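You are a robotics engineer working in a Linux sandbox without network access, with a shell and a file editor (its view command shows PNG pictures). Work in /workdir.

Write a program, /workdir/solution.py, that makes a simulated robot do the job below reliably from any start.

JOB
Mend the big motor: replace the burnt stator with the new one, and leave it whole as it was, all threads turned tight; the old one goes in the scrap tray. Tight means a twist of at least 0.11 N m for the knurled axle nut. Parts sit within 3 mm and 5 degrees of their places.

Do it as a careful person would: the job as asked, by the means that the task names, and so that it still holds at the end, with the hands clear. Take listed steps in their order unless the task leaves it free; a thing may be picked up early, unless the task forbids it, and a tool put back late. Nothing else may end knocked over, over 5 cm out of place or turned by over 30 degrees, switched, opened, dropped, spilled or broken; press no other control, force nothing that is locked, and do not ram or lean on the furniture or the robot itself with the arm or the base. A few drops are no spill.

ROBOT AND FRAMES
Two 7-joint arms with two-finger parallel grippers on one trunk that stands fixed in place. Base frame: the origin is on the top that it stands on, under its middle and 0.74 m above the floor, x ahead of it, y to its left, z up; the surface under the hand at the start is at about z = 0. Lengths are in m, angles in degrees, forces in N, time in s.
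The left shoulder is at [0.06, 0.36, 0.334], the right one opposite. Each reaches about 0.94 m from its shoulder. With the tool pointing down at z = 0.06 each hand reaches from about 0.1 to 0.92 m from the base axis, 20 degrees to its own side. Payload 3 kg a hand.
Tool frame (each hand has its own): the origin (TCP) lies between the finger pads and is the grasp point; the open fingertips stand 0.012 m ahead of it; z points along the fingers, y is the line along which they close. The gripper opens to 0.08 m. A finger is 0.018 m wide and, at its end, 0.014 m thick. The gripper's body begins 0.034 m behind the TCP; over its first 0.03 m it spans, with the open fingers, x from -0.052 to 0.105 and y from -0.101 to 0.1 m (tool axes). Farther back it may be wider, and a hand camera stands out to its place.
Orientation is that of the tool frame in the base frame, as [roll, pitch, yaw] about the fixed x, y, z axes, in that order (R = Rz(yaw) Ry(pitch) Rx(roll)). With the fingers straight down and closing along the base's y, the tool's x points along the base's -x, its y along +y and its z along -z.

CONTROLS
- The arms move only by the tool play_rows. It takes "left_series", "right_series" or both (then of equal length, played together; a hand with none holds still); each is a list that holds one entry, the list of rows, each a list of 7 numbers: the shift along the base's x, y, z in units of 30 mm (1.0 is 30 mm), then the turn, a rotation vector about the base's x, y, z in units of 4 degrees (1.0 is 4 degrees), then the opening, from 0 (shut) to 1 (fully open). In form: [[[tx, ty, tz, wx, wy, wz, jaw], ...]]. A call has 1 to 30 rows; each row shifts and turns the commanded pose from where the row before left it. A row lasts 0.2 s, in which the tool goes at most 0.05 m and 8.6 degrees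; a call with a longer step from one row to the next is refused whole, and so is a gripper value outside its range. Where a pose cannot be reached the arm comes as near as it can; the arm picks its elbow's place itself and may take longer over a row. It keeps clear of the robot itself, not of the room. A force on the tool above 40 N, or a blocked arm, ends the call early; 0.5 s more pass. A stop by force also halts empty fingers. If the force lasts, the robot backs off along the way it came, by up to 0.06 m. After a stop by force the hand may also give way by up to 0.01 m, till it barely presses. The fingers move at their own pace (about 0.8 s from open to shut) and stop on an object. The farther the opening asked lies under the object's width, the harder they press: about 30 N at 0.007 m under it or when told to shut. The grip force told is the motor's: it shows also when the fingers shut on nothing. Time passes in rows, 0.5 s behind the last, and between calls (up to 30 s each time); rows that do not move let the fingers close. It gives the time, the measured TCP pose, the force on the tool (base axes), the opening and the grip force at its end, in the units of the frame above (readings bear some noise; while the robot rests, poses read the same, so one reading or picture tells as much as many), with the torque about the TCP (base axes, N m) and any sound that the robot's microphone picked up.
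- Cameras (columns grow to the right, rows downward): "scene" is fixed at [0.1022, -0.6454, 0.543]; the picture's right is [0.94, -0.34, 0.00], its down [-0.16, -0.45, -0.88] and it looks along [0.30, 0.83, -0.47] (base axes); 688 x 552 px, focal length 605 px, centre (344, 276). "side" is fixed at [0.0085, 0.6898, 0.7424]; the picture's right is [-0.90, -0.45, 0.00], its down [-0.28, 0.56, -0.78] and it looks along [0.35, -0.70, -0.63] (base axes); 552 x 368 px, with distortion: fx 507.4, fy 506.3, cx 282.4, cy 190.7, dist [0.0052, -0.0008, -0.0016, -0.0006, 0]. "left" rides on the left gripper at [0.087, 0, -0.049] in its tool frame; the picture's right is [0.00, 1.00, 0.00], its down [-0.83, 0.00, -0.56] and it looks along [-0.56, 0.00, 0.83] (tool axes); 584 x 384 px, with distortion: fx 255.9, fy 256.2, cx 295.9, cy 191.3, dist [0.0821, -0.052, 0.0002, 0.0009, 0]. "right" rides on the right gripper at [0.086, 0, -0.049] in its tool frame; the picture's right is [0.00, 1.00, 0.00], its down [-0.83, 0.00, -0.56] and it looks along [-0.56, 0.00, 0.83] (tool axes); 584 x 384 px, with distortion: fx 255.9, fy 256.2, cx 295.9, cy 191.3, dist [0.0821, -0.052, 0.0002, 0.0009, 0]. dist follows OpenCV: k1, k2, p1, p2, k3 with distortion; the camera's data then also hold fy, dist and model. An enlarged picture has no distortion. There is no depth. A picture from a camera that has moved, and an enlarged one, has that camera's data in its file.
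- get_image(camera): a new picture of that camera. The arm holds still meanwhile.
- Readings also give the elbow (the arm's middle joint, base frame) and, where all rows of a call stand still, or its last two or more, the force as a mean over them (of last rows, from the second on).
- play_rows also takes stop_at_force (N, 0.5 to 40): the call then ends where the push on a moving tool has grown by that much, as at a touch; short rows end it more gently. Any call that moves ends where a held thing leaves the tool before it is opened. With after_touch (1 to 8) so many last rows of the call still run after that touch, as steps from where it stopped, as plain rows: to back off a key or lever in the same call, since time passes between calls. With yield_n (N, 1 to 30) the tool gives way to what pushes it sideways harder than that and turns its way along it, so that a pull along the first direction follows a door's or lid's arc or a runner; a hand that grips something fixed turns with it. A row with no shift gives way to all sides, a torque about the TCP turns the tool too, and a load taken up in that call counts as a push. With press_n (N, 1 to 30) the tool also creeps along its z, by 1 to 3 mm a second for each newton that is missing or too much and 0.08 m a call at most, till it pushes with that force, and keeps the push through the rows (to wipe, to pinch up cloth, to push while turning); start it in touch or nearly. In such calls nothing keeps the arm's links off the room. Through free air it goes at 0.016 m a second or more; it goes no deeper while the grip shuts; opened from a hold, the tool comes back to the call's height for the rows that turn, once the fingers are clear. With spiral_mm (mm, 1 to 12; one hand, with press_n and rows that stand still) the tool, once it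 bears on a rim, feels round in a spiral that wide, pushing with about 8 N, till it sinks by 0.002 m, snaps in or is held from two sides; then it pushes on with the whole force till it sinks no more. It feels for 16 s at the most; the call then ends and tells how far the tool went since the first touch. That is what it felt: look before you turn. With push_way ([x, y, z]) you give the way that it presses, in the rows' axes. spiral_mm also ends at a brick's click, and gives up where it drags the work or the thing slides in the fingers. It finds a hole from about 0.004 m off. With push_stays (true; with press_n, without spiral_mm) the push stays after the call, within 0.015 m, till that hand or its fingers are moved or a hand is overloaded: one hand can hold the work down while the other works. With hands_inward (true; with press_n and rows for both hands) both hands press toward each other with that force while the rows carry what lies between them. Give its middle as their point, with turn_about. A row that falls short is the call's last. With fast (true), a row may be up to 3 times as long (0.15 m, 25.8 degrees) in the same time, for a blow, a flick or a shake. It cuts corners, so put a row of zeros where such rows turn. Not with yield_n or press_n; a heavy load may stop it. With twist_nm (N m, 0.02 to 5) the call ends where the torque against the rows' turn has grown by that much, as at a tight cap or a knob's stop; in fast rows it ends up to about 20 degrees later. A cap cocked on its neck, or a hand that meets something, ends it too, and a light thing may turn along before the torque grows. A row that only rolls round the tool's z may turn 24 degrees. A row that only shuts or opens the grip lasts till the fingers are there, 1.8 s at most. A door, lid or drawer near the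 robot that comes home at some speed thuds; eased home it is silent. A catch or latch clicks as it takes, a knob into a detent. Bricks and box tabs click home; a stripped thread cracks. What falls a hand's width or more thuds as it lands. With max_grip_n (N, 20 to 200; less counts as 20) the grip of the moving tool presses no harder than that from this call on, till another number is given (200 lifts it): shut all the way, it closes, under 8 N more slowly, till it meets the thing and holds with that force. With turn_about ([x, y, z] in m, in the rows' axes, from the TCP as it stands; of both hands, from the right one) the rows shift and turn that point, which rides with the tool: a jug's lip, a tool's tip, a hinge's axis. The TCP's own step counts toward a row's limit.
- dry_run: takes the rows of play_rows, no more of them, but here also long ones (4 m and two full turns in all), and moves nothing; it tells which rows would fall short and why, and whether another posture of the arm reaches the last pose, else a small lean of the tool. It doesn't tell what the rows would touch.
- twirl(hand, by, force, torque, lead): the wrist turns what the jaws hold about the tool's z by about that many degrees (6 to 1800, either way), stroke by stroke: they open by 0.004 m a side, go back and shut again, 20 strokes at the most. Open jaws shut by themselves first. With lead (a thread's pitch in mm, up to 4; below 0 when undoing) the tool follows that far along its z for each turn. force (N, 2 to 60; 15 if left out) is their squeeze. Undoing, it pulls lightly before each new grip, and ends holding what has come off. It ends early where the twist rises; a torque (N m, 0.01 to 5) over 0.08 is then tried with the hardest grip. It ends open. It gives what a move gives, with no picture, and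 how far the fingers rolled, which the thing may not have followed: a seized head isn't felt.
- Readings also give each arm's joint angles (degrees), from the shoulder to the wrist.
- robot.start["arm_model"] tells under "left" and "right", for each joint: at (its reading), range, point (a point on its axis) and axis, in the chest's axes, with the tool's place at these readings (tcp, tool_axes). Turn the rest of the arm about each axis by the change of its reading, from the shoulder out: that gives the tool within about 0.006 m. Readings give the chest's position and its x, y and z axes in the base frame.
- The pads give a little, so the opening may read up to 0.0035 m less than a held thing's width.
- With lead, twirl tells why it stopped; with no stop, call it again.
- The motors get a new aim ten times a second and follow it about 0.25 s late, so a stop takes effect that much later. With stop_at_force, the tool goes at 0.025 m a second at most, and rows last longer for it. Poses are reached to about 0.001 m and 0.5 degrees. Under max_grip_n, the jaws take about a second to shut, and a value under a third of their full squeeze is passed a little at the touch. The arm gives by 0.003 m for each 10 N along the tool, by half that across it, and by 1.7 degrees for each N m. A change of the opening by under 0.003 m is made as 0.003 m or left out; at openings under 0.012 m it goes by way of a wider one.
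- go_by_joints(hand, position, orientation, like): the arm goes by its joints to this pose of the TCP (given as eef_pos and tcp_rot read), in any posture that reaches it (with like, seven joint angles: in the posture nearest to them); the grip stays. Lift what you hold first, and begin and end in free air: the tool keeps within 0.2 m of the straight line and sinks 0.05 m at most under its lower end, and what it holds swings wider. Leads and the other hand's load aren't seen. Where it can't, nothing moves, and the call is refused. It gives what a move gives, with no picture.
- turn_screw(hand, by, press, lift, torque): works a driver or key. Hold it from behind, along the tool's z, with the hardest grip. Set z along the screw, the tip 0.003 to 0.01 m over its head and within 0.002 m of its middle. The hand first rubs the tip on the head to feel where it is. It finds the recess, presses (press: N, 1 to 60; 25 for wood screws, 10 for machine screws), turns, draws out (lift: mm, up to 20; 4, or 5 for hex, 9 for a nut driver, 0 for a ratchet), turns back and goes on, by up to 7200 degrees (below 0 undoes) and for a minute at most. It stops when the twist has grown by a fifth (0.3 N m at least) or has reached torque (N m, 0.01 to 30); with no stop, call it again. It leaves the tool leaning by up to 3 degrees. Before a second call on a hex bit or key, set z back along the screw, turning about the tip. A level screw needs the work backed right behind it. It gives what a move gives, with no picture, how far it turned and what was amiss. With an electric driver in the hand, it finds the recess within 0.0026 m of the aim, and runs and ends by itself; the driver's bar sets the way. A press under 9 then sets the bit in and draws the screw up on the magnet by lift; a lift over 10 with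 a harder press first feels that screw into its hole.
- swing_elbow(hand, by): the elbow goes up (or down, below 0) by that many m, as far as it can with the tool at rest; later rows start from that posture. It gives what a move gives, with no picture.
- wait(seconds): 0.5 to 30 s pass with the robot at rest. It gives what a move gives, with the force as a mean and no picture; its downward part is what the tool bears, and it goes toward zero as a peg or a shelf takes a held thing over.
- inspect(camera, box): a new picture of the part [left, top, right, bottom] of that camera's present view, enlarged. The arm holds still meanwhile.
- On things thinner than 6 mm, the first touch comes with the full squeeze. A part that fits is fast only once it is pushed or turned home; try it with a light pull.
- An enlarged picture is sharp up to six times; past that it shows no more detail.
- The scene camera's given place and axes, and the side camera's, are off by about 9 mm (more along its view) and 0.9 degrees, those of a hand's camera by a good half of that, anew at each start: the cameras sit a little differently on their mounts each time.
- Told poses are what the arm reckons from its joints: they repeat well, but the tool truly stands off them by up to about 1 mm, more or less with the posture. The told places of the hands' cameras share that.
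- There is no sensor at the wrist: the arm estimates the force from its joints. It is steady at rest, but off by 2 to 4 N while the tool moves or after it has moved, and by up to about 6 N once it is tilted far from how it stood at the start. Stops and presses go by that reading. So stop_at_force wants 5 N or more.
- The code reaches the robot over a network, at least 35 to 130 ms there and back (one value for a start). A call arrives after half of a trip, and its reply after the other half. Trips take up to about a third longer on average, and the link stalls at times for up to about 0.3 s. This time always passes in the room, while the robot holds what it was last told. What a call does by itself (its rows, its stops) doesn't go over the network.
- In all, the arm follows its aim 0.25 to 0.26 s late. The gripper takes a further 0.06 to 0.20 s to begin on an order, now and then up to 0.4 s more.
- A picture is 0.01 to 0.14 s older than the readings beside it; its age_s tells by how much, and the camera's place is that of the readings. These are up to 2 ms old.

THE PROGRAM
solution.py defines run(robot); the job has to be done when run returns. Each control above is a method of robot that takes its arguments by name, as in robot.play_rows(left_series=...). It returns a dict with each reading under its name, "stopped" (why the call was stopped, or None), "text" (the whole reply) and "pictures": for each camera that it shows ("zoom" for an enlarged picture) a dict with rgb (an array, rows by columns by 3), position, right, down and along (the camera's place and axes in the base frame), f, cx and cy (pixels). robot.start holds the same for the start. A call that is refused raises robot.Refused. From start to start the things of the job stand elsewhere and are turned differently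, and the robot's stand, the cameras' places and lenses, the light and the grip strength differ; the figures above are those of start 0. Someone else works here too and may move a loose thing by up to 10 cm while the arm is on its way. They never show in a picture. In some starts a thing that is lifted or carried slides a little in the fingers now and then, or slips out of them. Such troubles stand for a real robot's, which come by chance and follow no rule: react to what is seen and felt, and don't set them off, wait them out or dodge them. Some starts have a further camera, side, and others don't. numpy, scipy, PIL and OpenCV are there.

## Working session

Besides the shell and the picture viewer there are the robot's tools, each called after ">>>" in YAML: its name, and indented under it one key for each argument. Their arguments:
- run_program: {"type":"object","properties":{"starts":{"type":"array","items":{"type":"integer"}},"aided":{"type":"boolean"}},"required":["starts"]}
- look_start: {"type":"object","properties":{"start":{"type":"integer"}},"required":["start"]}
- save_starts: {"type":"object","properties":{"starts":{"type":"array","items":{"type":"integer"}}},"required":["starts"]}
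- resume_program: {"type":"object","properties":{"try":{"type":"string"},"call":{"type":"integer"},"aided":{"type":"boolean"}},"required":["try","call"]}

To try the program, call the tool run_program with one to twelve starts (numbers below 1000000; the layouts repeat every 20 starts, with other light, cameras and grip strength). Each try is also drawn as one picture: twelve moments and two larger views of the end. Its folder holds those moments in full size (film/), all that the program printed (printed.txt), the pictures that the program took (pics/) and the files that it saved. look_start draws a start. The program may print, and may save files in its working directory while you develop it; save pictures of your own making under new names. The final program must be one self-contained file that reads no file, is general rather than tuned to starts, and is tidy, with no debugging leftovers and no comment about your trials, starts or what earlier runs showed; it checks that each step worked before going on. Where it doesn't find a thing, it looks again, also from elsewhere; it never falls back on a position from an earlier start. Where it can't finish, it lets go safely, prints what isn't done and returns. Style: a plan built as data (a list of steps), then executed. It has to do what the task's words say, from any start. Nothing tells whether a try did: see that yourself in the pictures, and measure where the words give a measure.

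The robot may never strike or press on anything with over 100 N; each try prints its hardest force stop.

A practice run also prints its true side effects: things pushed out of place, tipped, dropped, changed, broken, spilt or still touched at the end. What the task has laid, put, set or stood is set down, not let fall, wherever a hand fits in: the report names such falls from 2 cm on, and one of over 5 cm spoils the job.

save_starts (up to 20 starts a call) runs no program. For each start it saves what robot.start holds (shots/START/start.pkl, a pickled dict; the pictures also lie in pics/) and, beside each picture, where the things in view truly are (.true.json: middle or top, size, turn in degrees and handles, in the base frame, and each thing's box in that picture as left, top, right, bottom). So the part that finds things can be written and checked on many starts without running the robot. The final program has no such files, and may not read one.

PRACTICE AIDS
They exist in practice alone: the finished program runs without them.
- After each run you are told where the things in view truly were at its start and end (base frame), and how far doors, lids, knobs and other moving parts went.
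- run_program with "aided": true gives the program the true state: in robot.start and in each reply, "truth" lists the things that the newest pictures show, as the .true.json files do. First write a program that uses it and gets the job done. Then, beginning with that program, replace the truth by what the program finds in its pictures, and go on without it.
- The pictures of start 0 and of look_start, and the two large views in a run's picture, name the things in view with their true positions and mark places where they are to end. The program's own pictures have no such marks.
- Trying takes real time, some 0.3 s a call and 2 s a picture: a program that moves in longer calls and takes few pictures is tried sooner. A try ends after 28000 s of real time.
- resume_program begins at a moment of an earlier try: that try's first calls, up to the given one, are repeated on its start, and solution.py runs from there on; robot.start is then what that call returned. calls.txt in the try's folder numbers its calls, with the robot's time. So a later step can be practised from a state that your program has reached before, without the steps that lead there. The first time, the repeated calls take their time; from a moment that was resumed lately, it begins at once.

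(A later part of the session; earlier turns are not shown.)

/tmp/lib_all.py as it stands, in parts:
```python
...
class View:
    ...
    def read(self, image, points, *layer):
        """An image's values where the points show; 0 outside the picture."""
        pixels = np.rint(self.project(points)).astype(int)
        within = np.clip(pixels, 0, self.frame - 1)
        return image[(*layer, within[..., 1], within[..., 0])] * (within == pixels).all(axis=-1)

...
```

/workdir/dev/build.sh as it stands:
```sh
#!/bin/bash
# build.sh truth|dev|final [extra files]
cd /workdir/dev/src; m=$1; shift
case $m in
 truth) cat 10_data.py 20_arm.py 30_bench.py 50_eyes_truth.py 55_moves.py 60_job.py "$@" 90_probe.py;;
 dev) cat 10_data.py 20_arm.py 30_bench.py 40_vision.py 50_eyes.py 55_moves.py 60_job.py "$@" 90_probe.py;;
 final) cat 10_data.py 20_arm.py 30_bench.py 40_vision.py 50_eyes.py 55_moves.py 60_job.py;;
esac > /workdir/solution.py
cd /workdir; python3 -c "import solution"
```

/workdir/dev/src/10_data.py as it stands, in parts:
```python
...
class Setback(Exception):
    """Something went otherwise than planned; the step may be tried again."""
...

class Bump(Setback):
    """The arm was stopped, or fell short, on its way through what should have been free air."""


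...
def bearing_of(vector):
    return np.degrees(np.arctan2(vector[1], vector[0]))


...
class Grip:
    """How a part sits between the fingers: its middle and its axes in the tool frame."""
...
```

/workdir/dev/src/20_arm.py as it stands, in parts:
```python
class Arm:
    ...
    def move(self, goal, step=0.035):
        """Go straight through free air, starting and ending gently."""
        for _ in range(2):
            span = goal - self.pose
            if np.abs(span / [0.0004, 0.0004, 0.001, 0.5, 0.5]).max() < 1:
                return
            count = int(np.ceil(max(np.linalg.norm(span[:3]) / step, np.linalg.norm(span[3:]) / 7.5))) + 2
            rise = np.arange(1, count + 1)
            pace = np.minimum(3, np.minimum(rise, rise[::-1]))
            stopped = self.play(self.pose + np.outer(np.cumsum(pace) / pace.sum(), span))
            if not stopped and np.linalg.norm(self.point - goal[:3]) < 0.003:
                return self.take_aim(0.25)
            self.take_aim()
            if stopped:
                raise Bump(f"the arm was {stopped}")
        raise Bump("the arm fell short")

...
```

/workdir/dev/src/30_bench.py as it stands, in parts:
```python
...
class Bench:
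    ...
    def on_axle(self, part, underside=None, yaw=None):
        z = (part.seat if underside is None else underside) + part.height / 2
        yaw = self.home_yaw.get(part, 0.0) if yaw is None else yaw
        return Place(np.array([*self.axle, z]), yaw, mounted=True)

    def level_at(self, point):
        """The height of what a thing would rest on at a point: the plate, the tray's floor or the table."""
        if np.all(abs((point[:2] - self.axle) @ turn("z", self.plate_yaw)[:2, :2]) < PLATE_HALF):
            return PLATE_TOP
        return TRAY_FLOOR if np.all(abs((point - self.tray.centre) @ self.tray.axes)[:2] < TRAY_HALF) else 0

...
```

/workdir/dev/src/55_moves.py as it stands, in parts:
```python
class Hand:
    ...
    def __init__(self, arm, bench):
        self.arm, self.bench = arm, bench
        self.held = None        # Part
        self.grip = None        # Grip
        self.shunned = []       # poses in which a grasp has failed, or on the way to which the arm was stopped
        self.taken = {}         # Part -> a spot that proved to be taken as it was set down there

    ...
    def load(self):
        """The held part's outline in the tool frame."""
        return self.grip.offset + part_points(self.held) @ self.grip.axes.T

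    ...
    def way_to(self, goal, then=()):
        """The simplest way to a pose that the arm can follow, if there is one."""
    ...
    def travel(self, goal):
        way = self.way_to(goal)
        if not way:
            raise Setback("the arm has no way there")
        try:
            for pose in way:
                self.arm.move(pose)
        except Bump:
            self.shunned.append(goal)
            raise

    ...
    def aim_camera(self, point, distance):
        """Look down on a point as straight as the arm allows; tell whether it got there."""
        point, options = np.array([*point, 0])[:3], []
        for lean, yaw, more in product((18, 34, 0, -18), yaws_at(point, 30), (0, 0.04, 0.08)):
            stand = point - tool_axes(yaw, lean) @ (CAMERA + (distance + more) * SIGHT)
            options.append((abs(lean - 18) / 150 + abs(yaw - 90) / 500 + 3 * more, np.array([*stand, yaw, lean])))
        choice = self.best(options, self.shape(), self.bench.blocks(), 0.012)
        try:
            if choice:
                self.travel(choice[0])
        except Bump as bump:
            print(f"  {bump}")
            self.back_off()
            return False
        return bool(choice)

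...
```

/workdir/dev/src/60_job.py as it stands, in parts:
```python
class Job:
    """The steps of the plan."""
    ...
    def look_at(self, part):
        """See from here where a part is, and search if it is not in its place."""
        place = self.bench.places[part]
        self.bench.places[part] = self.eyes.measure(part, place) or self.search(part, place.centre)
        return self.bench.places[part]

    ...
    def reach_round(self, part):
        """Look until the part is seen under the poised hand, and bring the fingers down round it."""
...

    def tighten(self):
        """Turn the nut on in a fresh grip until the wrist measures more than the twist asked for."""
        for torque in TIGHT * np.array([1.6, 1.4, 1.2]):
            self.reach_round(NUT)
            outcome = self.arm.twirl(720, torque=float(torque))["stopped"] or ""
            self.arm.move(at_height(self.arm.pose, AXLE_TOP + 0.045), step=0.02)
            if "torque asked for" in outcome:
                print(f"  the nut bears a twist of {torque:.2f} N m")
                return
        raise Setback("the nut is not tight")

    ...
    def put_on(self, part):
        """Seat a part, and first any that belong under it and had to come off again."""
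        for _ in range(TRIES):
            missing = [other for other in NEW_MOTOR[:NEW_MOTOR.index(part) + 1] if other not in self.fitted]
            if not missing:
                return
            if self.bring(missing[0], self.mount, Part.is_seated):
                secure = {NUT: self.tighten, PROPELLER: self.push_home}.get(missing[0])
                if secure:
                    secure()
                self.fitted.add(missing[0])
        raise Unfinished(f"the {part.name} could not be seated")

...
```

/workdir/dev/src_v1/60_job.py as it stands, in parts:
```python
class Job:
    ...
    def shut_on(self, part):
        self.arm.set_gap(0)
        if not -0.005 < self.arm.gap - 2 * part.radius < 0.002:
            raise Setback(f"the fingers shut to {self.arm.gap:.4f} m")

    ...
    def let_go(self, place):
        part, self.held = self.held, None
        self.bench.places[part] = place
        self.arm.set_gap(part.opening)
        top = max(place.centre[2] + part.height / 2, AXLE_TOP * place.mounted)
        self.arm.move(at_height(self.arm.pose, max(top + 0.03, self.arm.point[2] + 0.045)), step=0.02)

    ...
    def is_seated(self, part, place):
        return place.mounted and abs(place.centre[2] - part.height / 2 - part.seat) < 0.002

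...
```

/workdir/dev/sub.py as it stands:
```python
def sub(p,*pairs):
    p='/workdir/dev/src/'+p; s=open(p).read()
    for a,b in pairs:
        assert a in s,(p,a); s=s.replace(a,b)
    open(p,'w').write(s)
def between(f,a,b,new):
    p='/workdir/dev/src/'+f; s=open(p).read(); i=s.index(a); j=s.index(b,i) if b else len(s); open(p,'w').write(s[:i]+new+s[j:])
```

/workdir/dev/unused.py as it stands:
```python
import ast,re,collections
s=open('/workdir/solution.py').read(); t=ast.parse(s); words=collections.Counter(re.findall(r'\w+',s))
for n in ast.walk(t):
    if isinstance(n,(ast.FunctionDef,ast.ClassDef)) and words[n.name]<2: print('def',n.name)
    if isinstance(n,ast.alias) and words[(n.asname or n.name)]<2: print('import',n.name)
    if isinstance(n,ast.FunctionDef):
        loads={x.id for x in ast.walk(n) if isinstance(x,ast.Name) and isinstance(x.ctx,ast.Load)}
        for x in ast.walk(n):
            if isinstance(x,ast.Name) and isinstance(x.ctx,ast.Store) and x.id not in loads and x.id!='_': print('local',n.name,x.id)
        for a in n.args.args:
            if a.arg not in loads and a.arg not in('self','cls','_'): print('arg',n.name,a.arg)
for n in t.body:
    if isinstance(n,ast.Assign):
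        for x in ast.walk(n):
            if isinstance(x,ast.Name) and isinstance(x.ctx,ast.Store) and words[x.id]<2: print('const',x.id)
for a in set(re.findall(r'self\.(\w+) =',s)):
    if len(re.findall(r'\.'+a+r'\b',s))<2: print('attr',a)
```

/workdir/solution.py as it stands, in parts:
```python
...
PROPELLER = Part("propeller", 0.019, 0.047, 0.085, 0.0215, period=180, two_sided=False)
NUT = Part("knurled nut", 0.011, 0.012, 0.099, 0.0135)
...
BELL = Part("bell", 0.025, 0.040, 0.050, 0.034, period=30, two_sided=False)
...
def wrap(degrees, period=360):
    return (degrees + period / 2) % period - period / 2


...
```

View /tmp/n235.png

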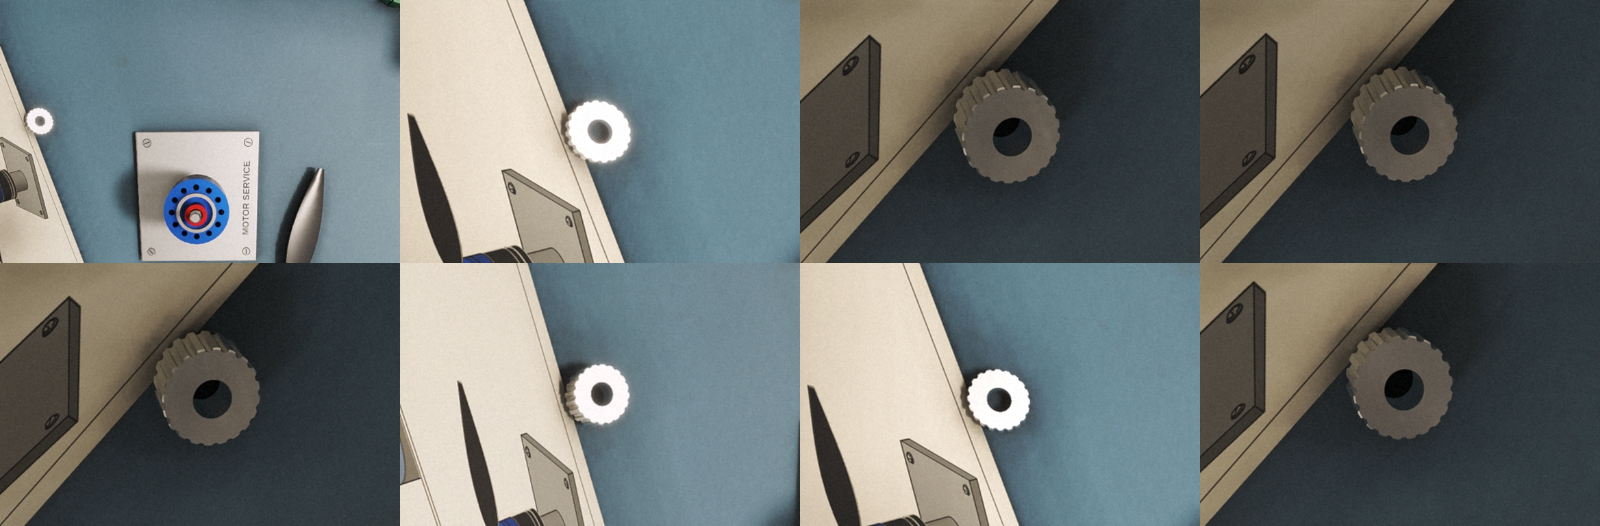

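```bash
cd /workdir/dev && python3 - <<'E'
from sub import *
sub('10_data.py',('''class Bump(Setback):
    """The arm was stopped, or fell short, on its way through what should have been free air."""''','''class Blocked(Setback):
    """The arm did not get through what should have been free air."""'''))
sub('20_arm.py',('raise Bump(','raise Blocked('))
sub('55_moves.py',('''        way = self.way_to(goal)
        if not way:
            raise Setback("the arm has no way there")
        try:
            for pose in way:
                self.arm.move(pose)
        except Bump:
''','''        way = self.way_to(goal)
        try:
            if not way:
                raise Blocked("the arm has no way there")
            for pose in way:
                self.arm.move(pose)
        except Blocked:
'''),('''        except Bump as bump:
            print(f"  {bump}")
''','''        except Blocked as setback:
            print(f"  {setback}")
'''),("# poses in which a grasp has failed, or on the way to which the arm was stopped","# poses in which a grasp has failed, or to which the arm did not get"))
E
./build.sh final && python3 unused.py; grep -n "Bump" ../solution.py; awk 'length>120{print FNR": "length}' ../solution.py; diff final_061.py ../solution.py
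```

```text
def run
arg is_in_tray part
114,115c114,115
< class Bump(Setback):
<     """The arm was stopped, or fell short, on its way through what should have been free air."""
---
> class Blocked(Setback):
>     """The arm did not get through what should have been free air."""
298,299c298,299
<                 raise Bump(f"the arm was {stopped}")
<         raise Bump("the arm fell short")
---
>                 raise Blocked(f"the arm was {stopped}")
>         raise Blocked("the arm fell short")
1102c1102
<         self.shunned = []       # poses in which a grasp has failed, or on the way to which the arm was stopped
---
>         self.shunned = []       # poses in which a grasp has failed, or to which the arm did not get
1161,1162d1160
<         if not way:
<             raise Setback("the arm has no way there")
1163a1162,1163
>             if not way:
>                 raise Blocked("the arm has no way there")
1166c1166
<         except Bump:
---
>         except Blocked:
1209,1210c1209,1210
<         except Bump as bump:
<             print(f"  {bump}")
---
>         except Blocked as setback:
>             print(f"  {setback}")
```

>>> run_program:
  starts: [400,402,404,406,407,409,411,414,415,416,417,419]

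```text
start 400: the program ran to its end; ended at 848 s after 424 calls; force stops 0; side effects: none; picture: runs/064_start400/film.png
truly, at the start (base frame, m): new stator middle [0.271, 0.042, 0.007], turned 165.0 degrees; motor bell middle [0.291, 0.178, 0.07], turned -90.0 degrees; large black propeller middle [0.291, 0.177, 0.108], turned -90.0 degrees; lift scrap top [0.259, -0.157, 0.004], turned -65.0 degrees; motor leaflet middle [0.582, 0.191, 0.133], turned -82.0 degrees
truly, at the end (base frame, m): new stator middle [0.291, 0.177, 0.056], turned -180.0 degrees; motor bell middle [0.291, 0.177, 0.07], turned -97.0 degrees; large black propeller middle [0.291, 0.177, 0.108], turned -91.0 degrees; burnt stator middle [0.26, -0.159, 0.011], turned -86.0 degrees; lift scrap top [0.259, -0.157, 0.004], turned -65.0 degrees; scrap tray middle [0.259, -0.157, 0.014], turned -65.0 degrees; main board middle [0.326, -0.393, 0.019], turned -2.0 degrees; motor leaflet middle [0.582, 0.191, 0.133], turned -82.0 degrees
step 1: move the left arm aside
step 2: look over the table
step 3: measure the motor and calibrate the hand camera on it
step 4: find the scrap tray
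step 5: find the new stator
  looking for the new stator
step 6: pull off the propeller
step 7: unscrew the knurled nut
step 8: take off the red spacer
step 9: take off the bell
step 10: take off the bearing
step 11: take off the brass collar
step 12: put the burnt stator in the scrap tray
step 13: fit the new stator
step 14: fit the brass collar
step 15: fit the bearing
step 16: fit the bell
step 17: fit the red spacer
step 18: screw on the knurled nut and turn it tight
  the nut bears a twist of 0.18 N m
step 19: push on the propeller
step 20: see that the burnt stator lies in the tray
step 21: take the hand clear
done: the motor is whole again with the new stator, and the burnt one is in the tray

start 402: the program ran to its end; ended at 914 s after 436 calls; force stops 0; side effects: none; picture: runs/064_start402/film.png
truly, at the start (base frame, m): new stator middle [0.273, 0.089, 0.007], turned -86.0 degrees; motor bell middle [0.291, 0.228, 0.07], turned -90.0 degrees; large black propeller middle [0.291, 0.228, 0.108], turned -90.0 degrees; lift scrap top [0.368, 0.02, 0.004], turned -90.0 degrees; motor leaflet middle [0.491, 0.321, 0.133], turned -99.0 degrees; scrap tray middle [0.368, 0.02, 0.014], turned -90.0 degrees
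truly, at the end (base frame, m): new stator middle [0.291, 0.227, 0.056], turned 60.0 degrees; motor bell middle [0.29, 0.227, 0.07], turned -90.0 degrees; large black propeller middle [0.29, 0.227, 0.108], turned -90.0 degrees; burnt stator middle [0.37, 0.019, 0.011], turned -129.0 degrees; lift scrap top [0.368, 0.02, 0.004], turned -90.0 degrees; scrap tray middle [0.368, 0.02, 0.014], turned -90.0 degrees; motor leaflet middle [0.491, 0.321, 0.133], turned -99.0 degrees
step 1: move the left arm aside
step 2: look over the table
step 3: measure the motor and calibrate the hand camera on it
step 4: find the scrap tray
step 5: find the new stator
  looking for the new stator
step 6: pull off the propeller
step 7: unscrew the knurled nut
step 8: take off the red spacer
step 9: take off the bell
step 10: take off the bearing
step 11: take off the brass collar
step 12: put the burnt stator in the scrap tray
step 13: fit the new stator
step 14: fit the brass collar
step 15: fit the bearing
step 16: fit the bell
step 17: fit the red spacer
step 18: screw on the knurled nut and turn it tight
  the nut bears a twist of 0.18 N m
step 19: push on the propeller
step 20: see that the burnt stator lies in the tray
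step 21: take the hand clear
done: the motor is whole again with the new stator, and the burnt one is in the tray

start 404: the program ran to its end; ended at 910 s after 433 calls; force stops 0; side effects: none; picture: runs/064_start404/film.png
truly, at the start (base frame, m): new stator middle [0.374, 0.043, 0.007], turned 27.0 degrees; motor bell middle [0.291, 0.178, 0.07], turned -90.0 degrees; large black propeller middle [0.291, 0.177, 0.108], turned -90.0 degrees; lift scrap top [0.19, 0.036, 0.004], turned 67.0 degrees; motor leaflet middle [0.575, 0.272, 0.133], turned -97.0 degrees
truly, at the end (base frame, m): new stator middle [0.291, 0.177, 0.056], turned 0.0 degrees; motor bell middle [0.291, 0.177, 0.07], turned -150.0 degrees; large black propeller middle [0.291, 0.177, 0.108], turned -90.0 degrees; burnt stator middle [0.191, 0.036, 0.011], turned -114.0 degrees; lift scrap top [0.19, 0.036, 0.004], turned 67.0 degrees; scrap tray middle [0.19, 0.036, 0.014], turned 67.0 degrees; motor leaflet middle [0.575, 0.272, 0.133], turned -97.0 degrees
step 1: move the left arm aside
step 2: look over the table
step 3: measure the motor and calibrate the hand camera on it
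step 4: find the scrap tray
step 5: find the new stator
  looking for the new stator
step 6: pull off the propeller
step 7: unscrew the knurled nut
step 8: take off the red spacer
step 9: take off the bell
step 10: take off the bearing
step 11: take off the brass collar
step 12: put the burnt stator in the scrap tray
step 13: fit the new stator
step 14: fit the brass collar
step 15: fit the bearing
step 16: fit the bell
step 17: fit the red spacer
step 18: screw on the knurled nut and turn it tight
  the nut bears a twist of 0.18 N m
step 19: push on the propeller
step 20: see that the burnt stator lies in the tray
step 21: take the hand clear
done: the motor is whole again with the new stator, and the burnt one is in the tray

start 406: the program ran to its end; ended at 897 s after 455 calls; force stops 0; side effects: none; picture: runs/064_start406/film.png
truly, at the start (base frame, m): new stator middle [0.098, -0.04, 0.007], turned -47.0 degrees; motor bell middle [0.191, 0.178, 0.07], turned -90.0 degrees; large black propeller middle [0.191, 0.177, 0.108], turned -90.0 degrees; lift scrap top [0.225, -0.015, 0.004], turned -84.0 degrees; motor leaflet middle [0.432, 0.133, 0.133], turned -81.0 degrees
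truly, at the end (base frame, m): new stator middle [0.191, 0.177, 0.056], turned -30.0 degrees; motor bell middle [0.191, 0.177, 0.07], turned -61.0 degrees; large black propeller middle [0.191, 0.177, 0.108], turned -90.0 degrees; burnt stator middle [0.225, -0.015, 0.011], turned -121.0 degrees; lift scrap top [0.225, -0.015, 0.004], turned -84.0 degrees; scrap tray middle [0.225, -0.015, 0.014], turned -84.0 degrees; motor leaflet middle [0.432, 0.133, 0.133], turned -81.0 degrees
step 1: move the left arm aside
step 2: look over the table
step 3: measure the motor and calibrate the hand camera on it
step 4: find the scrap tray
step 5: find the new stator
  looking for the new stator
step 6: pull off the propeller
step 7: unscrew the knurled nut
step 8: take off the red spacer
step 9: take off the bell
step 10: take off the bearing
step 11: take off the brass collar
step 12: put the burnt stator in the scrap tray
step 13: fit the new stator
step 14: fit the brass collar
step 15: fit the bearing
step 16: fit the bell
  bell: it slipped out of the fingers
  looking for the bell
step 17: fit the red spacer
step 18: screw on the knurled nut and turn it tight
  the nut bears a twist of 0.18 N m
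step 19: push on the propeller
step 20: see that the burnt stator lies in the tray
step 21: take the hand clear
done: the motor is whole again with the new stator, and the burnt one is in the tray

start 407: the program ran to its end; ended at 903 s after 447 calls; force stops 1, the hardest at 40 N; side effects: none; picture: runs/064_start407/film.png
truly, at the start (base frame, m): new stator middle [0.246, 0.2, 0.007], turned -68.0 degrees; motor bell middle [0.291, 0.078, 0.07], turned -90.0 degrees; large black propeller middle [0.291, 0.078, 0.108], turned -90.0 degrees; lift scrap top [0.291, -0.17, 0.004], turned 78.0 degrees; motor leaflet middle [0.561, 0.057, 0.133], turned -110.0 degrees; scrap tray middle [0.291, -0.17, 0.014], turned 78.0 degrees
truly, at the end (base frame, m): new stator middle [0.291, 0.077, 0.056], turned 0.0 degrees; motor bell middle [0.291, 0.078, 0.07], turned -91.0 degrees; large black propeller middle [0.291, 0.078, 0.108], turned -90.0 degrees; burnt stator middle [0.292, -0.171, 0.011], turned 168.0 degrees; lift scrap top [0.291, -0.17, 0.004], turned 78.0 degrees; scrap tray middle [0.291, -0.17, 0.014], turned 78.0 degrees; motor leaflet middle [0.561, 0.057, 0.133], turned -110.0 degrees; main board middle [0.326, -0.492, 0.019], turned -2.0 degrees
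step 1: move the left arm aside
step 2: look over the table
step 3: measure the motor and calibrate the hand camera on it
step 4: find the scrap tray
step 5: find the new stator
  looking for the new stator
step 6: pull off the propeller
step 7: unscrew the knurled nut
step 8: take off the red spacer
step 9: take off the bell
step 10: take off the bearing
step 11: take off the brass collar
step 12: put the burnt stator in the scrap tray
step 13: fit the new stator
step 14: fit the brass collar
step 15: fit the bearing
step 16: fit the bell
step 17: fit the red spacer
step 18: screw on the knurled nut and turn it tight
  the nut bears a twist of 0.18 N m
step 19: push on the propeller
step 20: see that the burnt stator lies in the tray
step 21: take the hand clear
done: the motor is whole again with the new stator, and the burnt one is in the tray

start 409: the program ran to its end; ended at 911 s after 453 calls; force stops 0; side effects: none; picture: runs/064_start409/film.png
truly, at the start (base frame, m): new stator middle [0.133, 0.058, 0.007], turned 41.0 degrees; motor bell middle [0.241, 0.128, 0.07], turned -90.0 degrees; large black propeller middle [0.241, 0.127, 0.108], turned -90.0 degrees; lift scrap top [0.294, -0.111, 0.004], turned 75.0 degrees; motor leaflet middle [0.543, 0.171, 0.133], turned -85.0 degrees; scrap tray middle [0.294, -0.111, 0.014], turned 75.0 degrees
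truly, at the end (base frame, m): new stator middle [0.241, 0.128, 0.056], turned 90.0 degrees; motor bell middle [0.242, 0.127, 0.07], turned -90.0 degrees; large black propeller middle [0.242, 0.127, 0.108], turned -90.0 degrees; burnt stator middle [0.296, -0.111, 0.011], turned -175.0 degrees; lift scrap top [0.294, -0.111, 0.004], turned 75.0 degrees; scrap tray middle [0.294, -0.111, 0.014], turned 75.0 degrees; motor leaflet middle [0.543, 0.171, 0.133], turned -85.0 degrees
step 1: move the left arm aside
step 2: look over the table
step 3: measure the motor and calibrate the hand camera on it
step 4: find the scrap tray
step 5: find the new stator
  looking for the new stator
step 6: pull off the propeller
step 7: unscrew the knurled nut
step 8: take off the red spacer
step 9: take off the bell
  bell: it slipped out of the fingers
  looking for the bell
step 10: take off the bearing
step 11: take off the brass collar
step 12: put the burnt stator in the scrap tray
step 13: fit the new stator
step 14: fit the brass collar
step 15: fit the bearing
step 16: fit the bell
step 17: fit the red spacer
step 18: screw on the knurled nut and turn it tight
  the nut bears a twist of 0.18 N m
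step 19: push on the propeller
step 20: see that the burnt stator lies in the tray
step 21: take the hand clear
done: the motor is whole again with the new stator, and the burnt one is in the tray

start 411: the program ran to its end; ended at 834 s after 431 calls; force stops 0; side effects: none; picture: runs/064_start411/film.png
truly, at the start (base frame, m): new stator middle [0.112, -0.069, 0.007], turned 47.0 degrees; motor bell middle [0.241, 0.128, 0.07], turned -90.0 degrees; large black propeller middle [0.241, 0.127, 0.108], turned -90.0 degrees; lift scrap top [0.222, -0.124, 0.004], turned -87.0 degrees; motor leaflet middle [0.493, 0.248, 0.133], turned -104.0 degrees
truly, at the end (base frame, m): new stator middle [0.241, 0.128, 0.056], turned 90.0 degrees; motor bell middle [0.241, 0.127, 0.07], turned -89.0 degrees; large black propeller middle [0.241, 0.127, 0.108], turned -90.0 degrees; burnt stator middle [0.222, -0.124, 0.011], turned -157.0 degrees; lift scrap top [0.222, -0.124, 0.004], turned -87.0 degrees; scrap tray middle [0.222, -0.124, 0.014], turned -87.0 degrees; motor leaflet middle [0.493, 0.248, 0.133], turned -104.0 degrees
step 1: move the left arm aside
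step 2: look over the table
step 3: measure the motor and calibrate the hand camera on it
step 4: find the scrap tray
step 5: find the new stator
  looking for the new stator
step 6: pull off the propeller
step 7: unscrew the knurled nut
step 8: take off the red spacer
step 9: take off the bell
step 10: take off the bearing
step 11: take off the brass collar
step 12: put the burnt stator in the scrap tray
step 13: fit the new stator
step 14: fit the brass collar
step 15: fit the bearing
step 16: fit the bell
step 17: fit the red spacer
step 18: screw on the knurled nut and turn it tight
  the nut bears a twist of 0.18 N m
step 19: push on the propeller
step 20: see that the burnt stator lies in the tray
step 21: take the hand clear
done: the motor is whole again with the new stator, and the burnt one is in the tray

start 414: the program ran to its end; ended at 1283 s after 492 calls; force stops 0; side effects: none; picture: runs/064_start414/film.png
truly, at the start (base frame, m): new stator middle [0.186, 0.064, 0.007], turned -61.0 degrees; motor bell middle [0.191, 0.228, 0.07], turned -90.0 degrees; large black propeller middle [0.191, 0.227, 0.108], turned -90.0 degrees; lift scrap top [0.237, -0.051, 0.004], turned -107.0 degrees; motor leaflet middle [0.412, 0.321, 0.133], turned -76.0 degrees
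truly, at the end (base frame, m): new stator middle [0.191, 0.227, 0.056], turned -120.0 degrees; motor bell middle [0.192, 0.227, 0.07], turned -91.0 degrees; large black propeller middle [0.192, 0.227, 0.108], turned -90.0 degrees; burnt stator middle [0.237, -0.05, 0.011], turned -128.0 degrees; lift scrap top [0.237, -0.051, 0.004], turned -107.0 degrees; scrap tray middle [0.237, -0.051, 0.014], turned -107.0 degrees; motor leaflet middle [0.412, 0.321, 0.133], turned -76.0 degrees; main board middle [0.226, -0.343, 0.019], turned -2.0 degrees
step 1: move the left arm aside
step 2: look over the table
step 3: measure the motor and calibrate the hand camera on it
step 4: find the scrap tray
step 5: find the new stator
  looking for the new stator
step 6: pull off the propeller
step 7: unscrew the knurled nut
step 8: take off the red spacer
step 9: take off the bell
step 10: take off the bearing
step 11: take off the brass collar
step 12: put the burnt stator in the scrap tray
step 13: fit the new stator
step 14: fit the brass collar
  brass collar: it slipped out of the fingers
  looking for the brass collar
step 15: fit the bearing
step 16: fit the bell
  bell: it slipped out of the fingers
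  looking for the bell
step 17: fit the red spacer
step 18: screw on the knurled nut and turn it tight
  the nut bears a twist of 0.18 N m
step 19: push on the propeller
step 20: see that the burnt stator lies in the tray
step 21: take the hand clear
done: the motor is whole again with the new stator, and the burnt one is in the tray

start 415: the program ran to its end; ended at 860 s after 424 calls; force stops 0; side effects: none; picture: runs/064_start415/film.png
truly, at the start (base frame, m): new stator middle [0.124, -0.051, 0.007], turned 111.0 degrees; motor bell middle [0.291, 0.128, 0.07], turned -90.0 degrees; large black propeller middle [0.291, 0.128, 0.108], turned -90.0 degrees; lift scrap top [0.268, -0.135, 0.004], turned -125.0 degrees; motor leaflet middle [0.547, 0.033, 0.133], turned -74.0 degrees
truly, at the end (base frame, m): new stator middle [0.291, 0.127, 0.056], turned -180.0 degrees; motor bell middle [0.291, 0.127, 0.07], turned -91.0 degrees; large black propeller middle [0.291, 0.127, 0.108], turned -90.0 degrees; burnt stator middle [0.268, -0.135, 0.011], turned -126.0 degrees; lift scrap top [0.268, -0.135, 0.004], turned -125.0 degrees; scrap tray middle [0.268, -0.135, 0.014], turned -125.0 degrees; motor leaflet middle [0.547, 0.033, 0.133], turned -74.0 degrees; main board middle [0.326, -0.442, 0.019], turned -2.0 degrees
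step 1: move the left arm aside
step 2: look over the table
step 3: measure the motor and calibrate the hand camera on it
step 4: find the scrap tray
step 5: find the new stator
  looking for the new stator
step 6: pull off the propeller
step 7: unscrew the knurled nut
step 8: take off the red spacer
step 9: take off the bell
step 10: take off the bearing
step 11: take off the brass collar
step 12: put the burnt stator in the scrap tray
step 13: fit the new stator
step 14: fit the brass collar
step 15: fit the bearing
step 16: fit the bell
step 17: fit the red spacer
step 18: screw on the knurled nut and turn it tight
  the nut bears a twist of 0.18 N m
step 19: push on the propeller
step 20: see that the burnt stator lies in the tray
step 21: take the hand clear
done: the motor is whole again with the new stator, and the burnt one is in the tray

start 416: the program ran to its end; ended at 838 s after 425 calls; force stops 0; side effects: none; picture: runs/064_start416/film.png
truly, at the start (base frame, m): new stator middle [0.295, -0.088, 0.007], turned 84.0 degrees; motor bell middle [0.291, 0.078, 0.07], turned -90.0 degrees; large black propeller middle [0.291, 0.077, 0.108], turned -90.0 degrees; lift scrap top [0.158, -0.134, 0.004], turned -127.0 degrees; motor leaflet middle [0.499, 0.112, 0.133], turned -70.0 degrees
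truly, at the end (base frame, m): new stator middle [0.291, 0.077, 0.056], turned 150.0 degrees; motor bell middle [0.291, 0.077, 0.07], turned -89.0 degrees; large black propeller middle [0.291, 0.077, 0.108], turned -90.0 degrees; burnt stator middle [0.159, -0.134, 0.011], turned -89.0 degrees; lift scrap top [0.158, -0.134, 0.004], turned -127.0 degrees; scrap tray middle [0.158, -0.134, 0.014], turned -127.0 degrees; motor leaflet middle [0.499, 0.112, 0.133], turned -70.0 degrees
step 1: move the left arm aside
step 2: look over the table
step 3: measure the motor and calibrate the hand camera on it
step 4: find the scrap tray
step 5: find the new stator
  looking for the new stator
step 6: pull off the propeller
step 7: unscrew the knurled nut
step 8: take off the red spacer
step 9: take off the bell
step 10: take off the bearing
step 11: take off the brass collar
step 12: put the burnt stator in the scrap tray
step 13: fit the new stator
step 14: fit the brass collar
step 15: fit the bearing
step 16: fit the bell
step 17: fit the red spacer
step 18: screw on the knurled nut and turn it tight
  the nut bears a twist of 0.18 N m
step 19: push on the propeller
step 20: see that the burnt stator lies in the tray
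step 21: take the hand clear
done: the motor is whole again with the new stator, and the burnt one is in the tray

start 417: the program ran to its end; ended at 870 s after 457 calls; force stops 0; side effects: none; picture: runs/064_start417/film.png
truly, at the start (base frame, m): new stator middle [0.124, 0.126, 0.007], turned -16.0 degrees; motor bell middle [0.291, 0.278, 0.07], turned -90.0 degrees; large black propeller middle [0.291, 0.278, 0.108], turned -90.0 degrees; lift scrap top [0.234, 0.033, 0.004], turned 158.0 degrees; motor leaflet middle [0.595, 0.194, 0.133], turned -90.0 degrees
truly, at the end (base frame, m): new stator middle [0.291, 0.278, 0.056], turned -30.0 degrees; motor bell middle [0.291, 0.278, 0.07], turned -90.0 degrees; large black propeller middle [0.291, 0.278, 0.108], turned -90.0 degrees; burnt stator middle [0.236, 0.032, 0.011], turned 1.0 degrees; lift scrap top [0.234, 0.033, 0.004], turned 158.0 degrees; scrap tray middle [0.234, 0.033, 0.014], turned 158.0 degrees; motor leaflet middle [0.595, 0.194, 0.133], turned -90.0 degrees
step 1: move the left arm aside
step 2: look over the table
step 3: measure the motor and calibrate the hand camera on it
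step 4: find the scrap tray
step 5: find the new stator
  looking for the new stator
step 6: pull off the propeller
step 7: unscrew the knurled nut
step 8: take off the red spacer
step 9: take off the bell
step 10: take off the bearing
step 11: take off the brass collar
step 12: put the burnt stator in the scrap tray
step 13: fit the new stator
step 14: fit the brass collar
step 15: fit the bearing
step 16: fit the bell
  looking for the bell
step 17: fit the red spacer
step 18: screw on the knurled nut and turn it tight
  the nut bears a twist of 0.18 N m
step 19: push on the propeller
step 20: see that the burnt stator lies in the tray
step 21: take the hand clear
done: the motor is whole again with the new stator, and the burnt one is in the tray

start 419: the program ran to its end; ended at 913 s after 457 calls; force stops 0; side effects: none; picture: runs/064_start419/film.png
truly, at the start (base frame, m): new stator middle [0.331, 0.057, 0.007], turned -137.0 degrees; motor bell middle [0.291, 0.228, 0.07], turned -90.0 degrees; large black propeller middle [0.291, 0.228, 0.108], turned -90.0 degrees; lift scrap top [0.168, -0.025, 0.004], turned -75.0 degrees; motor leaflet middle [0.548, 0.256, 0.133], turned -85.0 degrees
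truly, at the end (base frame, m): new stator middle [0.291, 0.227, 0.056], turned -120.0 degrees; motor bell middle [0.291, 0.227, 0.07], turned -91.0 degrees; large black propeller middle [0.291, 0.227, 0.108], turned -90.0 degrees; burnt stator middle [0.168, -0.025, 0.011], turned -71.0 degrees; lift scrap top [0.168, -0.025, 0.004], turned -75.0 degrees; scrap tray middle [0.168, -0.025, 0.014], turned -75.0 degrees; motor leaflet middle [0.548, 0.256, 0.133], turned -85.0 degrees
step 1: move the left arm aside
step 2: look over the table
step 3: measure the motor and calibrate the hand camera on it
step 4: find the scrap tray
step 5: find the new stator
  looking for the new stator
step 6: pull off the propeller
step 7: unscrew the knurled nut
step 8: take off the red spacer
step 9: take off the bell
  bell: it slipped out of the fingers
  looking for the bell
step 10: take off the bearing
step 11: take off the brass collar
step 12: put the burnt stator in the scrap tray
step 13: fit the new stator
step 14: fit the brass collar
step 15: fit the bearing
step 16: fit the bell
step 17: fit the red spacer
step 18: screw on the knurled nut and turn it tight
  the nut bears a twist of 0.18 N m
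step 19: push on the propeller
step 20: see that the burnt stator lies in the tray
step 21: take the hand clear
done: the motor is whole again with the new stator, and the burnt one is in the tray
```

```bash
cd /workdir/runs && python3 - <<'E'
import pickle,glob
for d in sorted(glob.glob('060_start*'))+sorted(glob.glob('063_start*')):
    L=pickle.load(open(d+'/shots.pkl','rb')); out=[]; on=False
    for s in L:
        t={x['name']:x for x in s['truth'] or []}
        part=s['loc'].get('part')
        if part=='bell' and 'mount' in s['path']: on=True
        if on and 'motor bell' in t and abs(t['motor bell']['centre'][2]-0.07)<0.002:
            v=round((t['motor bell']['yaw']+15)%30-15)
            tag=(part or '-')[:4]+('T' if 'tighten' in s['path'] else 'P' if 'push_home' in s['path'] else '')
            if not out or out[-1][1]!=v: out.append((tag,v))
    print(d[4:], out)
E
```

```text
start206 [('bell', -1)]
start246 [('bell', 0)]
start254 [('bell', 0)]
start257 [('bell', 2)]
start266 [('bell', -4)]
start274 [('bell', 1), ('red ', 2)]
start277 [('bell', 0)]
start286 [('bell', -1)]
start306 [('bell', 3), ('prop', 2), ('burn', 3)]
start326 [('bell', 0), ('red ', 1), ('prop', 0)]
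start346 [('bell', 0)]
start366 [('bell', 2)]
start235 [('bell', 1)]
start314 [('bell', -1)]
start334 [('bell', 1)]
start354 [('bell', -1)]
start374 [('bell', -2), ('prop', -1), ('propP', -2)]
start394 [('bell', 0)]
```

```bash
cd /workdir/runs && python3 - <<'E'
import re,glob,pickle,sys
import numpy as np
sys.path.insert(0,'/workdir'); import solution as S
w=lambda v:(v+15)%30-15
for d in sorted(glob.glob('060_start*'))+sorted(glob.glob('063_start*')):
    txt=open(d+'/log.txt').read(); seg=txt[txt.index('step 16:'):txt.index('step 17:')]
    pl=[(m[1]=='True',round(w(float(m[0])-float(m[2])))) for m in re.findall(r"\.place \d+ bell \(array\([^)]*\), (-?\d+), \d+, (True|False)\) \(\[[^\]]*\], (-?[\d.]+)",seg)]
    L=pickle.load(open(d+'/shots.pkl','rb')); hand=[]
    for s in L:
        if s['loc'].get('part')=='bell' and 'mount' in s['path'] and 'in_hand' in s['path']:
            t={x['name']:x for x in s['truth'] or []}.get('motor bell'); g=S.Grip(**s['loc']['grip'])
            ax=S.Rotation.from_euler('xyz',s['state']['right_tcp_rot'],degrees=True).as_matrix()@g.axes
            if t: hand.append((round(w(S.bearing_of(ax[:,1])-90-t['yaw'])), round(w(t['yaw']))))
    print(d[4:],'seen-true (mounted?)',pl,'| in hand: believed-true, true',hand)
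E
```

```text
start206 seen-true (mounted?) [(False, 2), (True, 0)] | in hand: believed-true, true [(2, -10), (-1, 1)]
start246 seen-true (mounted?) [(False, -1), (True, 1)] | in hand: believed-true, true [(-1, 0), (-1, 1)]
start254 seen-true (mounted?) [(False, -1), (False, -1), (False, -1), (False, -1), (True, 0)] | in hand: believed-true, true [(-1, -10), (-1, -11), (0, 0)]
start257 seen-true (mounted?) [(False, -2), (True, 0)] | in hand: believed-true, true [(-2, -10), (-3, 2)]
start266 seen-true (mounted?) [(False, -2), (True, -1)] | in hand: believed-true, true [(-2, 10), (2, -2)]
start274 seen-true (mounted?) [(False, 0), (True, 1)] | in hand: believed-true, true [(0, 10), (0, 0)]
start277 seen-true (mounted?) [(False, 0), (True, 0)] | in hand: believed-true, true [(0, -10), (0, 0)]
start286 seen-true (mounted?) [(False, -1), (True, 0)] | in hand: believed-true, true [(-1, 10), (0, 0)]
start306 seen-true (mounted?) [(False, -1), (True, 0)] | in hand: believed-true, true [(0, 0), (-2, 2)]
start326 seen-true (mounted?) [(False, 0), (True, 0)] | in hand: believed-true, true [(-1, 0), (-1, 1)]
start346 seen-true (mounted?) [(False, 1), (True, -1)] | in hand: believed-true, true [(1, 4), (6, -6)]
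start366 seen-true (mounted?) [(False, -2), (True, 0)] | in hand: believed-true, true [(-2, 10), (-1, 1)]
start235 seen-true (mounted?) [(False, 0), (True, -1)] | in hand: believed-true, true [(0, 0), (-2, 2)]
start314 seen-true (mounted?) [(False, 0), (True, -1)] | in hand: believed-true, true [(0, -10), (0, -1)]
start334 seen-true (mounted?) [(False, 0), (True, -2)] | in hand: believed-true, true [(0, 10), (2, -2)]
start354 seen-true (mounted?) [(False, 0), (True, 1)] | in hand: believed-true, true [(0, -10), (-2, 2)]
start374 seen-true (mounted?) [(False, 0), (True, -1)] | in hand: believed-true, true [(0, 10), (0, 0)]
start394 seen-true (mounted?) [(False, 0), (True, 0)] | in hand: believed-true, true [(0, 10), (-1, 1)]
```

```bash
cd /workdir/dev && cp ../solution.py final_064.py && python3 - <<'E'
from sub import *
sub('30_bench.py',('''    def level_at(self, point):
''','''    def misturn(self, part):
        """By how much a part would have to turn to look as it did in the whole motor."""
        return wrap(self.home_yaw[part] - self.places[part].yaw, part.period)

    def level_at(self, point):
'''))
sub('60_job.py',('''    def tighten(self):
''','''    def line_up(self):
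        """Turn the seated bell on the axle until its holes stand as they did."""
        for _ in range(3):
            if abs(self.bench.misturn(BELL)) < 3:
                return
            self.hand.shut_on(BELL, self.reach_round(BELL)[0])
            self.arm.move(self.arm.pose + [0, 0, 0, self.bench.misturn(BELL), 0])
            self.hand.let_go(BELL, self.bench.on_axle(BELL))
            if not BELL.is_seated(self.look_at(BELL)):
                raise Setback("the bell has left its seat")
        print(f"  the bell stays turned by {self.bench.misturn(BELL):.0f} degrees")

    def tighten(self):
'''),('{NUT: self.tighten, PROPELLER: self.push_home}','{BELL: self.line_up, NUT: self.tighten, PROPELLER: self.push_home}'))
open('src/x_turn.py','w').write('''
# seat the bell turned on purpose
_mount, _line = Job.mount, Job.line_up
def _m2(self):
    off = (self.hand.held is BELL) * [7, -9, 12, -6][self.arm.robot.n % 4]
    self.bench.home_yaw[BELL] += off
    try: _mount(self)
    finally: self.bench.home_yaw[BELL] -= off
def _l2(self):
    n = self.arm.robot.n; a = self.bench.misturn(BELL); _line(self)
    print(f"LINE {a:.1f} -> {self.bench.misturn(BELL):.1f} calls {self.arm.robot.n - n}")
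Job.mount, Job.line_up = _m2, _l2
''')
E
./build.sh dev x_turn.py
```

```text
(no output)
```

>>> run_program:
  starts: [400,406,414,417,402,416]
  aided: true

```text
start 400: the program ran to its end; ended at 877 s after 439 calls; force stops 0; side effects: none; picture: runs/065_start400/film.png
truly, at the start (base frame, m): new stator middle [0.271, 0.042, 0.007], turned 165.0 degrees; motor bell middle [0.291, 0.178, 0.07], turned -90.0 degrees; large black propeller middle [0.291, 0.177, 0.108], turned -90.0 degrees; lift scrap top [0.259, -0.157, 0.004], turned -65.0 degrees; motor leaflet middle [0.582, 0.191, 0.133], turned -82.0 degrees
truly, at the end (base frame, m): new stator middle [0.291, 0.177, 0.056], turned 180.0 degrees; motor bell middle [0.291, 0.178, 0.07], turned -93.0 degrees; large black propeller middle [0.291, 0.178, 0.108], turned -90.0 degrees; burnt stator middle [0.258, -0.157, 0.011], turned -87.0 degrees; lift scrap top [0.259, -0.157, 0.004], turned -65.0 degrees; scrap tray middle [0.259, -0.157, 0.014], turned -65.0 degrees; main board middle [0.326, -0.393, 0.019], turned -2.0 degrees; motor leaflet middle [0.582, 0.191, 0.133], turned -82.0 degrees
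16 LINE -10.9 -> 1.3 calls 12
calls 439, pictures 76, real 395 s, cpu 47 s

start 406: the program ran to its end; ended at 971 s after 536 calls; force stops 0; side effects: none; picture: runs/065_start406/film.png
truly, at the start (base frame, m): new stator middle [0.098, -0.04, 0.007], turned -47.0 degrees; motor bell middle [0.191, 0.178, 0.07], turned -90.0 degrees; large black propeller middle [0.191, 0.177, 0.108], turned -90.0 degrees; lift scrap top [0.225, -0.015, 0.004], turned -84.0 degrees; motor leaflet middle [0.432, 0.133, 0.133], turned -81.0 degrees
truly, at the end (base frame, m): new stator middle [0.191, 0.177, 0.056], turned -30.0 degrees; motor bell middle [0.191, 0.177, 0.07], turned -32.0 degrees; large black propeller middle [0.191, 0.177, 0.108], turned -90.0 degrees; burnt stator middle [0.226, -0.016, 0.011], turned -119.0 degrees; lift scrap top [0.225, -0.015, 0.004], turned -84.0 degrees; scrap tray middle [0.225, -0.015, 0.014], turned -84.0 degrees; motor leaflet middle [0.432, 0.133, 0.133], turned -81.0 degrees
7 knurled nut: it slipped out of the fingers
13 new stator: it slipped out of the fingers
16 LINE -6.4 -> 0.6 calls 12
calls 536, pictures 94, real 464 s, cpu 65 s

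start 414: the program ran to its end; ended at 1270 s after 451 calls; force stops 0; side effects: none; picture: runs/065_start414/film.png
truly, at the start (base frame, m): new stator middle [0.186, 0.064, 0.007], turned -61.0 degrees; motor bell middle [0.191, 0.228, 0.07], turned -90.0 degrees; large black propeller middle [0.191, 0.227, 0.108], turned -90.0 degrees; lift scrap top [0.237, -0.051, 0.004], turned -107.0 degrees; motor leaflet middle [0.412, 0.321, 0.133], turned -76.0 degrees
truly, at the end (base frame, m): new stator middle [0.191, 0.228, 0.056], turned -120.0 degrees; motor bell middle [0.191, 0.228, 0.07], turned -89.0 degrees; large black propeller middle [0.191, 0.228, 0.108], turned -90.0 degrees; burnt stator middle [0.238, -0.05, 0.011], turned -128.0 degrees; lift scrap top [0.237, -0.051, 0.004], turned -107.0 degrees; scrap tray middle [0.237, -0.051, 0.014], turned -107.0 degrees; motor leaflet middle [0.412, 0.321, 0.133], turned -76.0 degrees; main board middle [0.226, -0.343, 0.019], turned -2.0 degrees
16 LINE -10.9 -> 0.6 calls 25
calls 451, pictures 77, real 491 s, cpu 41 s

start 417: the program ran to its end; ended at 872 s after 453 calls; force stops 0; side effects: none; picture: runs/065_start417/film.png
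truly, at the start (base frame, m): new stator middle [0.124, 0.126, 0.007], turned -16.0 degrees; motor bell middle [0.291, 0.278, 0.07], turned -90.0 degrees; large black propeller middle [0.291, 0.278, 0.108], turned -90.0 degrees; lift scrap top [0.234, 0.033, 0.004], turned 158.0 degrees; motor leaflet middle [0.595, 0.194, 0.133], turned -90.0 degrees
truly, at the end (base frame, m): new stator middle [0.291, 0.277, 0.056], turned -90.0 degrees; motor bell middle [0.291, 0.277, 0.07], turned -91.0 degrees; large black propeller middle [0.291, 0.277, 0.108], turned -90.0 degrees; burnt stator middle [0.235, 0.033, 0.011], turned 4.0 degrees; lift scrap top [0.234, 0.033, 0.004], turned 158.0 degrees; scrap tray middle [0.234, 0.033, 0.014], turned 158.0 degrees; motor leaflet middle [0.595, 0.194, 0.133], turned -90.0 degrees
16 LINE 8.5 -> 1.3 calls 11
calls 453, pictures 76, real 400 s, cpu 48 s

start 402: the program ran to its end; ended at 900 s after 448 calls; force stops 0; side effects: none; picture: runs/065_start402/film.png
truly, at the start (base frame, m): new stator middle [0.273, 0.089, 0.007], turned -86.0 degrees; motor bell middle [0.291, 0.228, 0.07], turned -90.0 degrees; large black propeller middle [0.291, 0.228, 0.108], turned -90.0 degrees; lift scrap top [0.368, 0.02, 0.004], turned -90.0 degrees; motor leaflet middle [0.491, 0.321, 0.133], turned -99.0 degrees; scrap tray middle [0.368, 0.02, 0.014], turned -90.0 degrees
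truly, at the end (base frame, m): new stator middle [0.291, 0.227, 0.056], turned 60.0 degrees; motor bell middle [0.291, 0.227, 0.07], turned -59.0 degrees; large black propeller middle [0.291, 0.227, 0.108], turned -90.0 degrees; burnt stator middle [0.368, 0.018, 0.011], turned -130.0 degrees; lift scrap top [0.368, 0.02, 0.004], turned -90.0 degrees; scrap tray middle [0.368, 0.02, 0.014], turned -90.0 degrees; motor leaflet middle [0.491, 0.321, 0.133], turned -99.0 degrees
12 HANDWRONG 230 burnt stator [ 2.5699 -0.3095 -1.5226]
16 LINE 7.8 -> 0.5 calls 12
calls 448, pictures 76, real 399 s, cpu 49 s

start 416: the program ran to its end; ended at 933 s after 497 calls; force stops 0; side effects: none; picture: runs/065_start416/film.png
truly, at the start (base frame, m): new stator middle [0.295, -0.088, 0.007], turned 84.0 degrees; motor bell middle [0.291, 0.078, 0.07], turned -90.0 degrees; large black propeller middle [0.291, 0.077, 0.108], turned -90.0 degrees; lift scrap top [0.158, -0.134, 0.004], turned -127.0 degrees; motor leaflet middle [0.499, 0.112, 0.133], turned -70.0 degrees
truly, at the end (base frame, m): new stator middle [0.291, 0.078, 0.056], turned 150.0 degrees; motor bell middle [0.291, 0.077, 0.07], turned -120.0 degrees; large black propeller middle [0.291, 0.077, 0.108], turned -90.0 degrees; burnt stator middle [0.158, -0.135, 0.011], turned -89.0 degrees; lift scrap top [0.158, -0.134, 0.004], turned -127.0 degrees; scrap tray middle [0.158, -0.134, 0.014], turned -127.0 degrees; motor leaflet middle [0.499, 0.112, 0.133], turned -70.0 degrees
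6 propeller: something lies where it was to stand
14 brass collar: it slipped out of the fingers
16 LINE -8.1 -> -0.3 calls 12
calls 497, pictures 86, real 432 s, cpu 60 s
```

```bash
cd /workdir/dev && ./build.sh final && python3 unused.py; awk 'length>120{print FNR": "length}' ../solution.py; grep -n -i -E "truth|open\(|pickle|_Proxy|LINE " ../solution.py | grep -v -i "line " ; diff final_064.py ../solution.py; cp ../solution.py final_066.py
```

```text
def run
arg is_in_tray part
434a435,438
>     def misturn(self, part):
>         """By how much a part would have to turn to look as it did in the whole motor."""
>         return wrap(self.home_yaw[part] - self.places[part].yaw, part.period)
> 
1542a1547,1558
>     def line_up(self):
>         """Turn the seated bell on the axle until its holes stand as they did."""
>         for _ in range(3):
>             if abs(self.bench.misturn(BELL)) < 3:
>                 return
>             self.hand.shut_on(BELL, self.reach_round(BELL)[0])
>             self.arm.move(self.arm.pose + [0, 0, 0, self.bench.misturn(BELL), 0])
>             self.hand.let_go(BELL, self.bench.on_axle(BELL))
>             if not BELL.is_seated(self.look_at(BELL)):
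>                 raise Setback("the bell has left its seat")
>         print(f"  the bell stays turned by {self.bench.misturn(BELL):.0f} degrees")
> 
1687c1703
<                 secure = {NUT: self.tighten, PROPELLER: self.push_home}.get(missing[0])
---
>                 secure = {BELL: self.line_up, NUT: self.tighten, PROPELLER: self.push_home}.get(missing[0])
```

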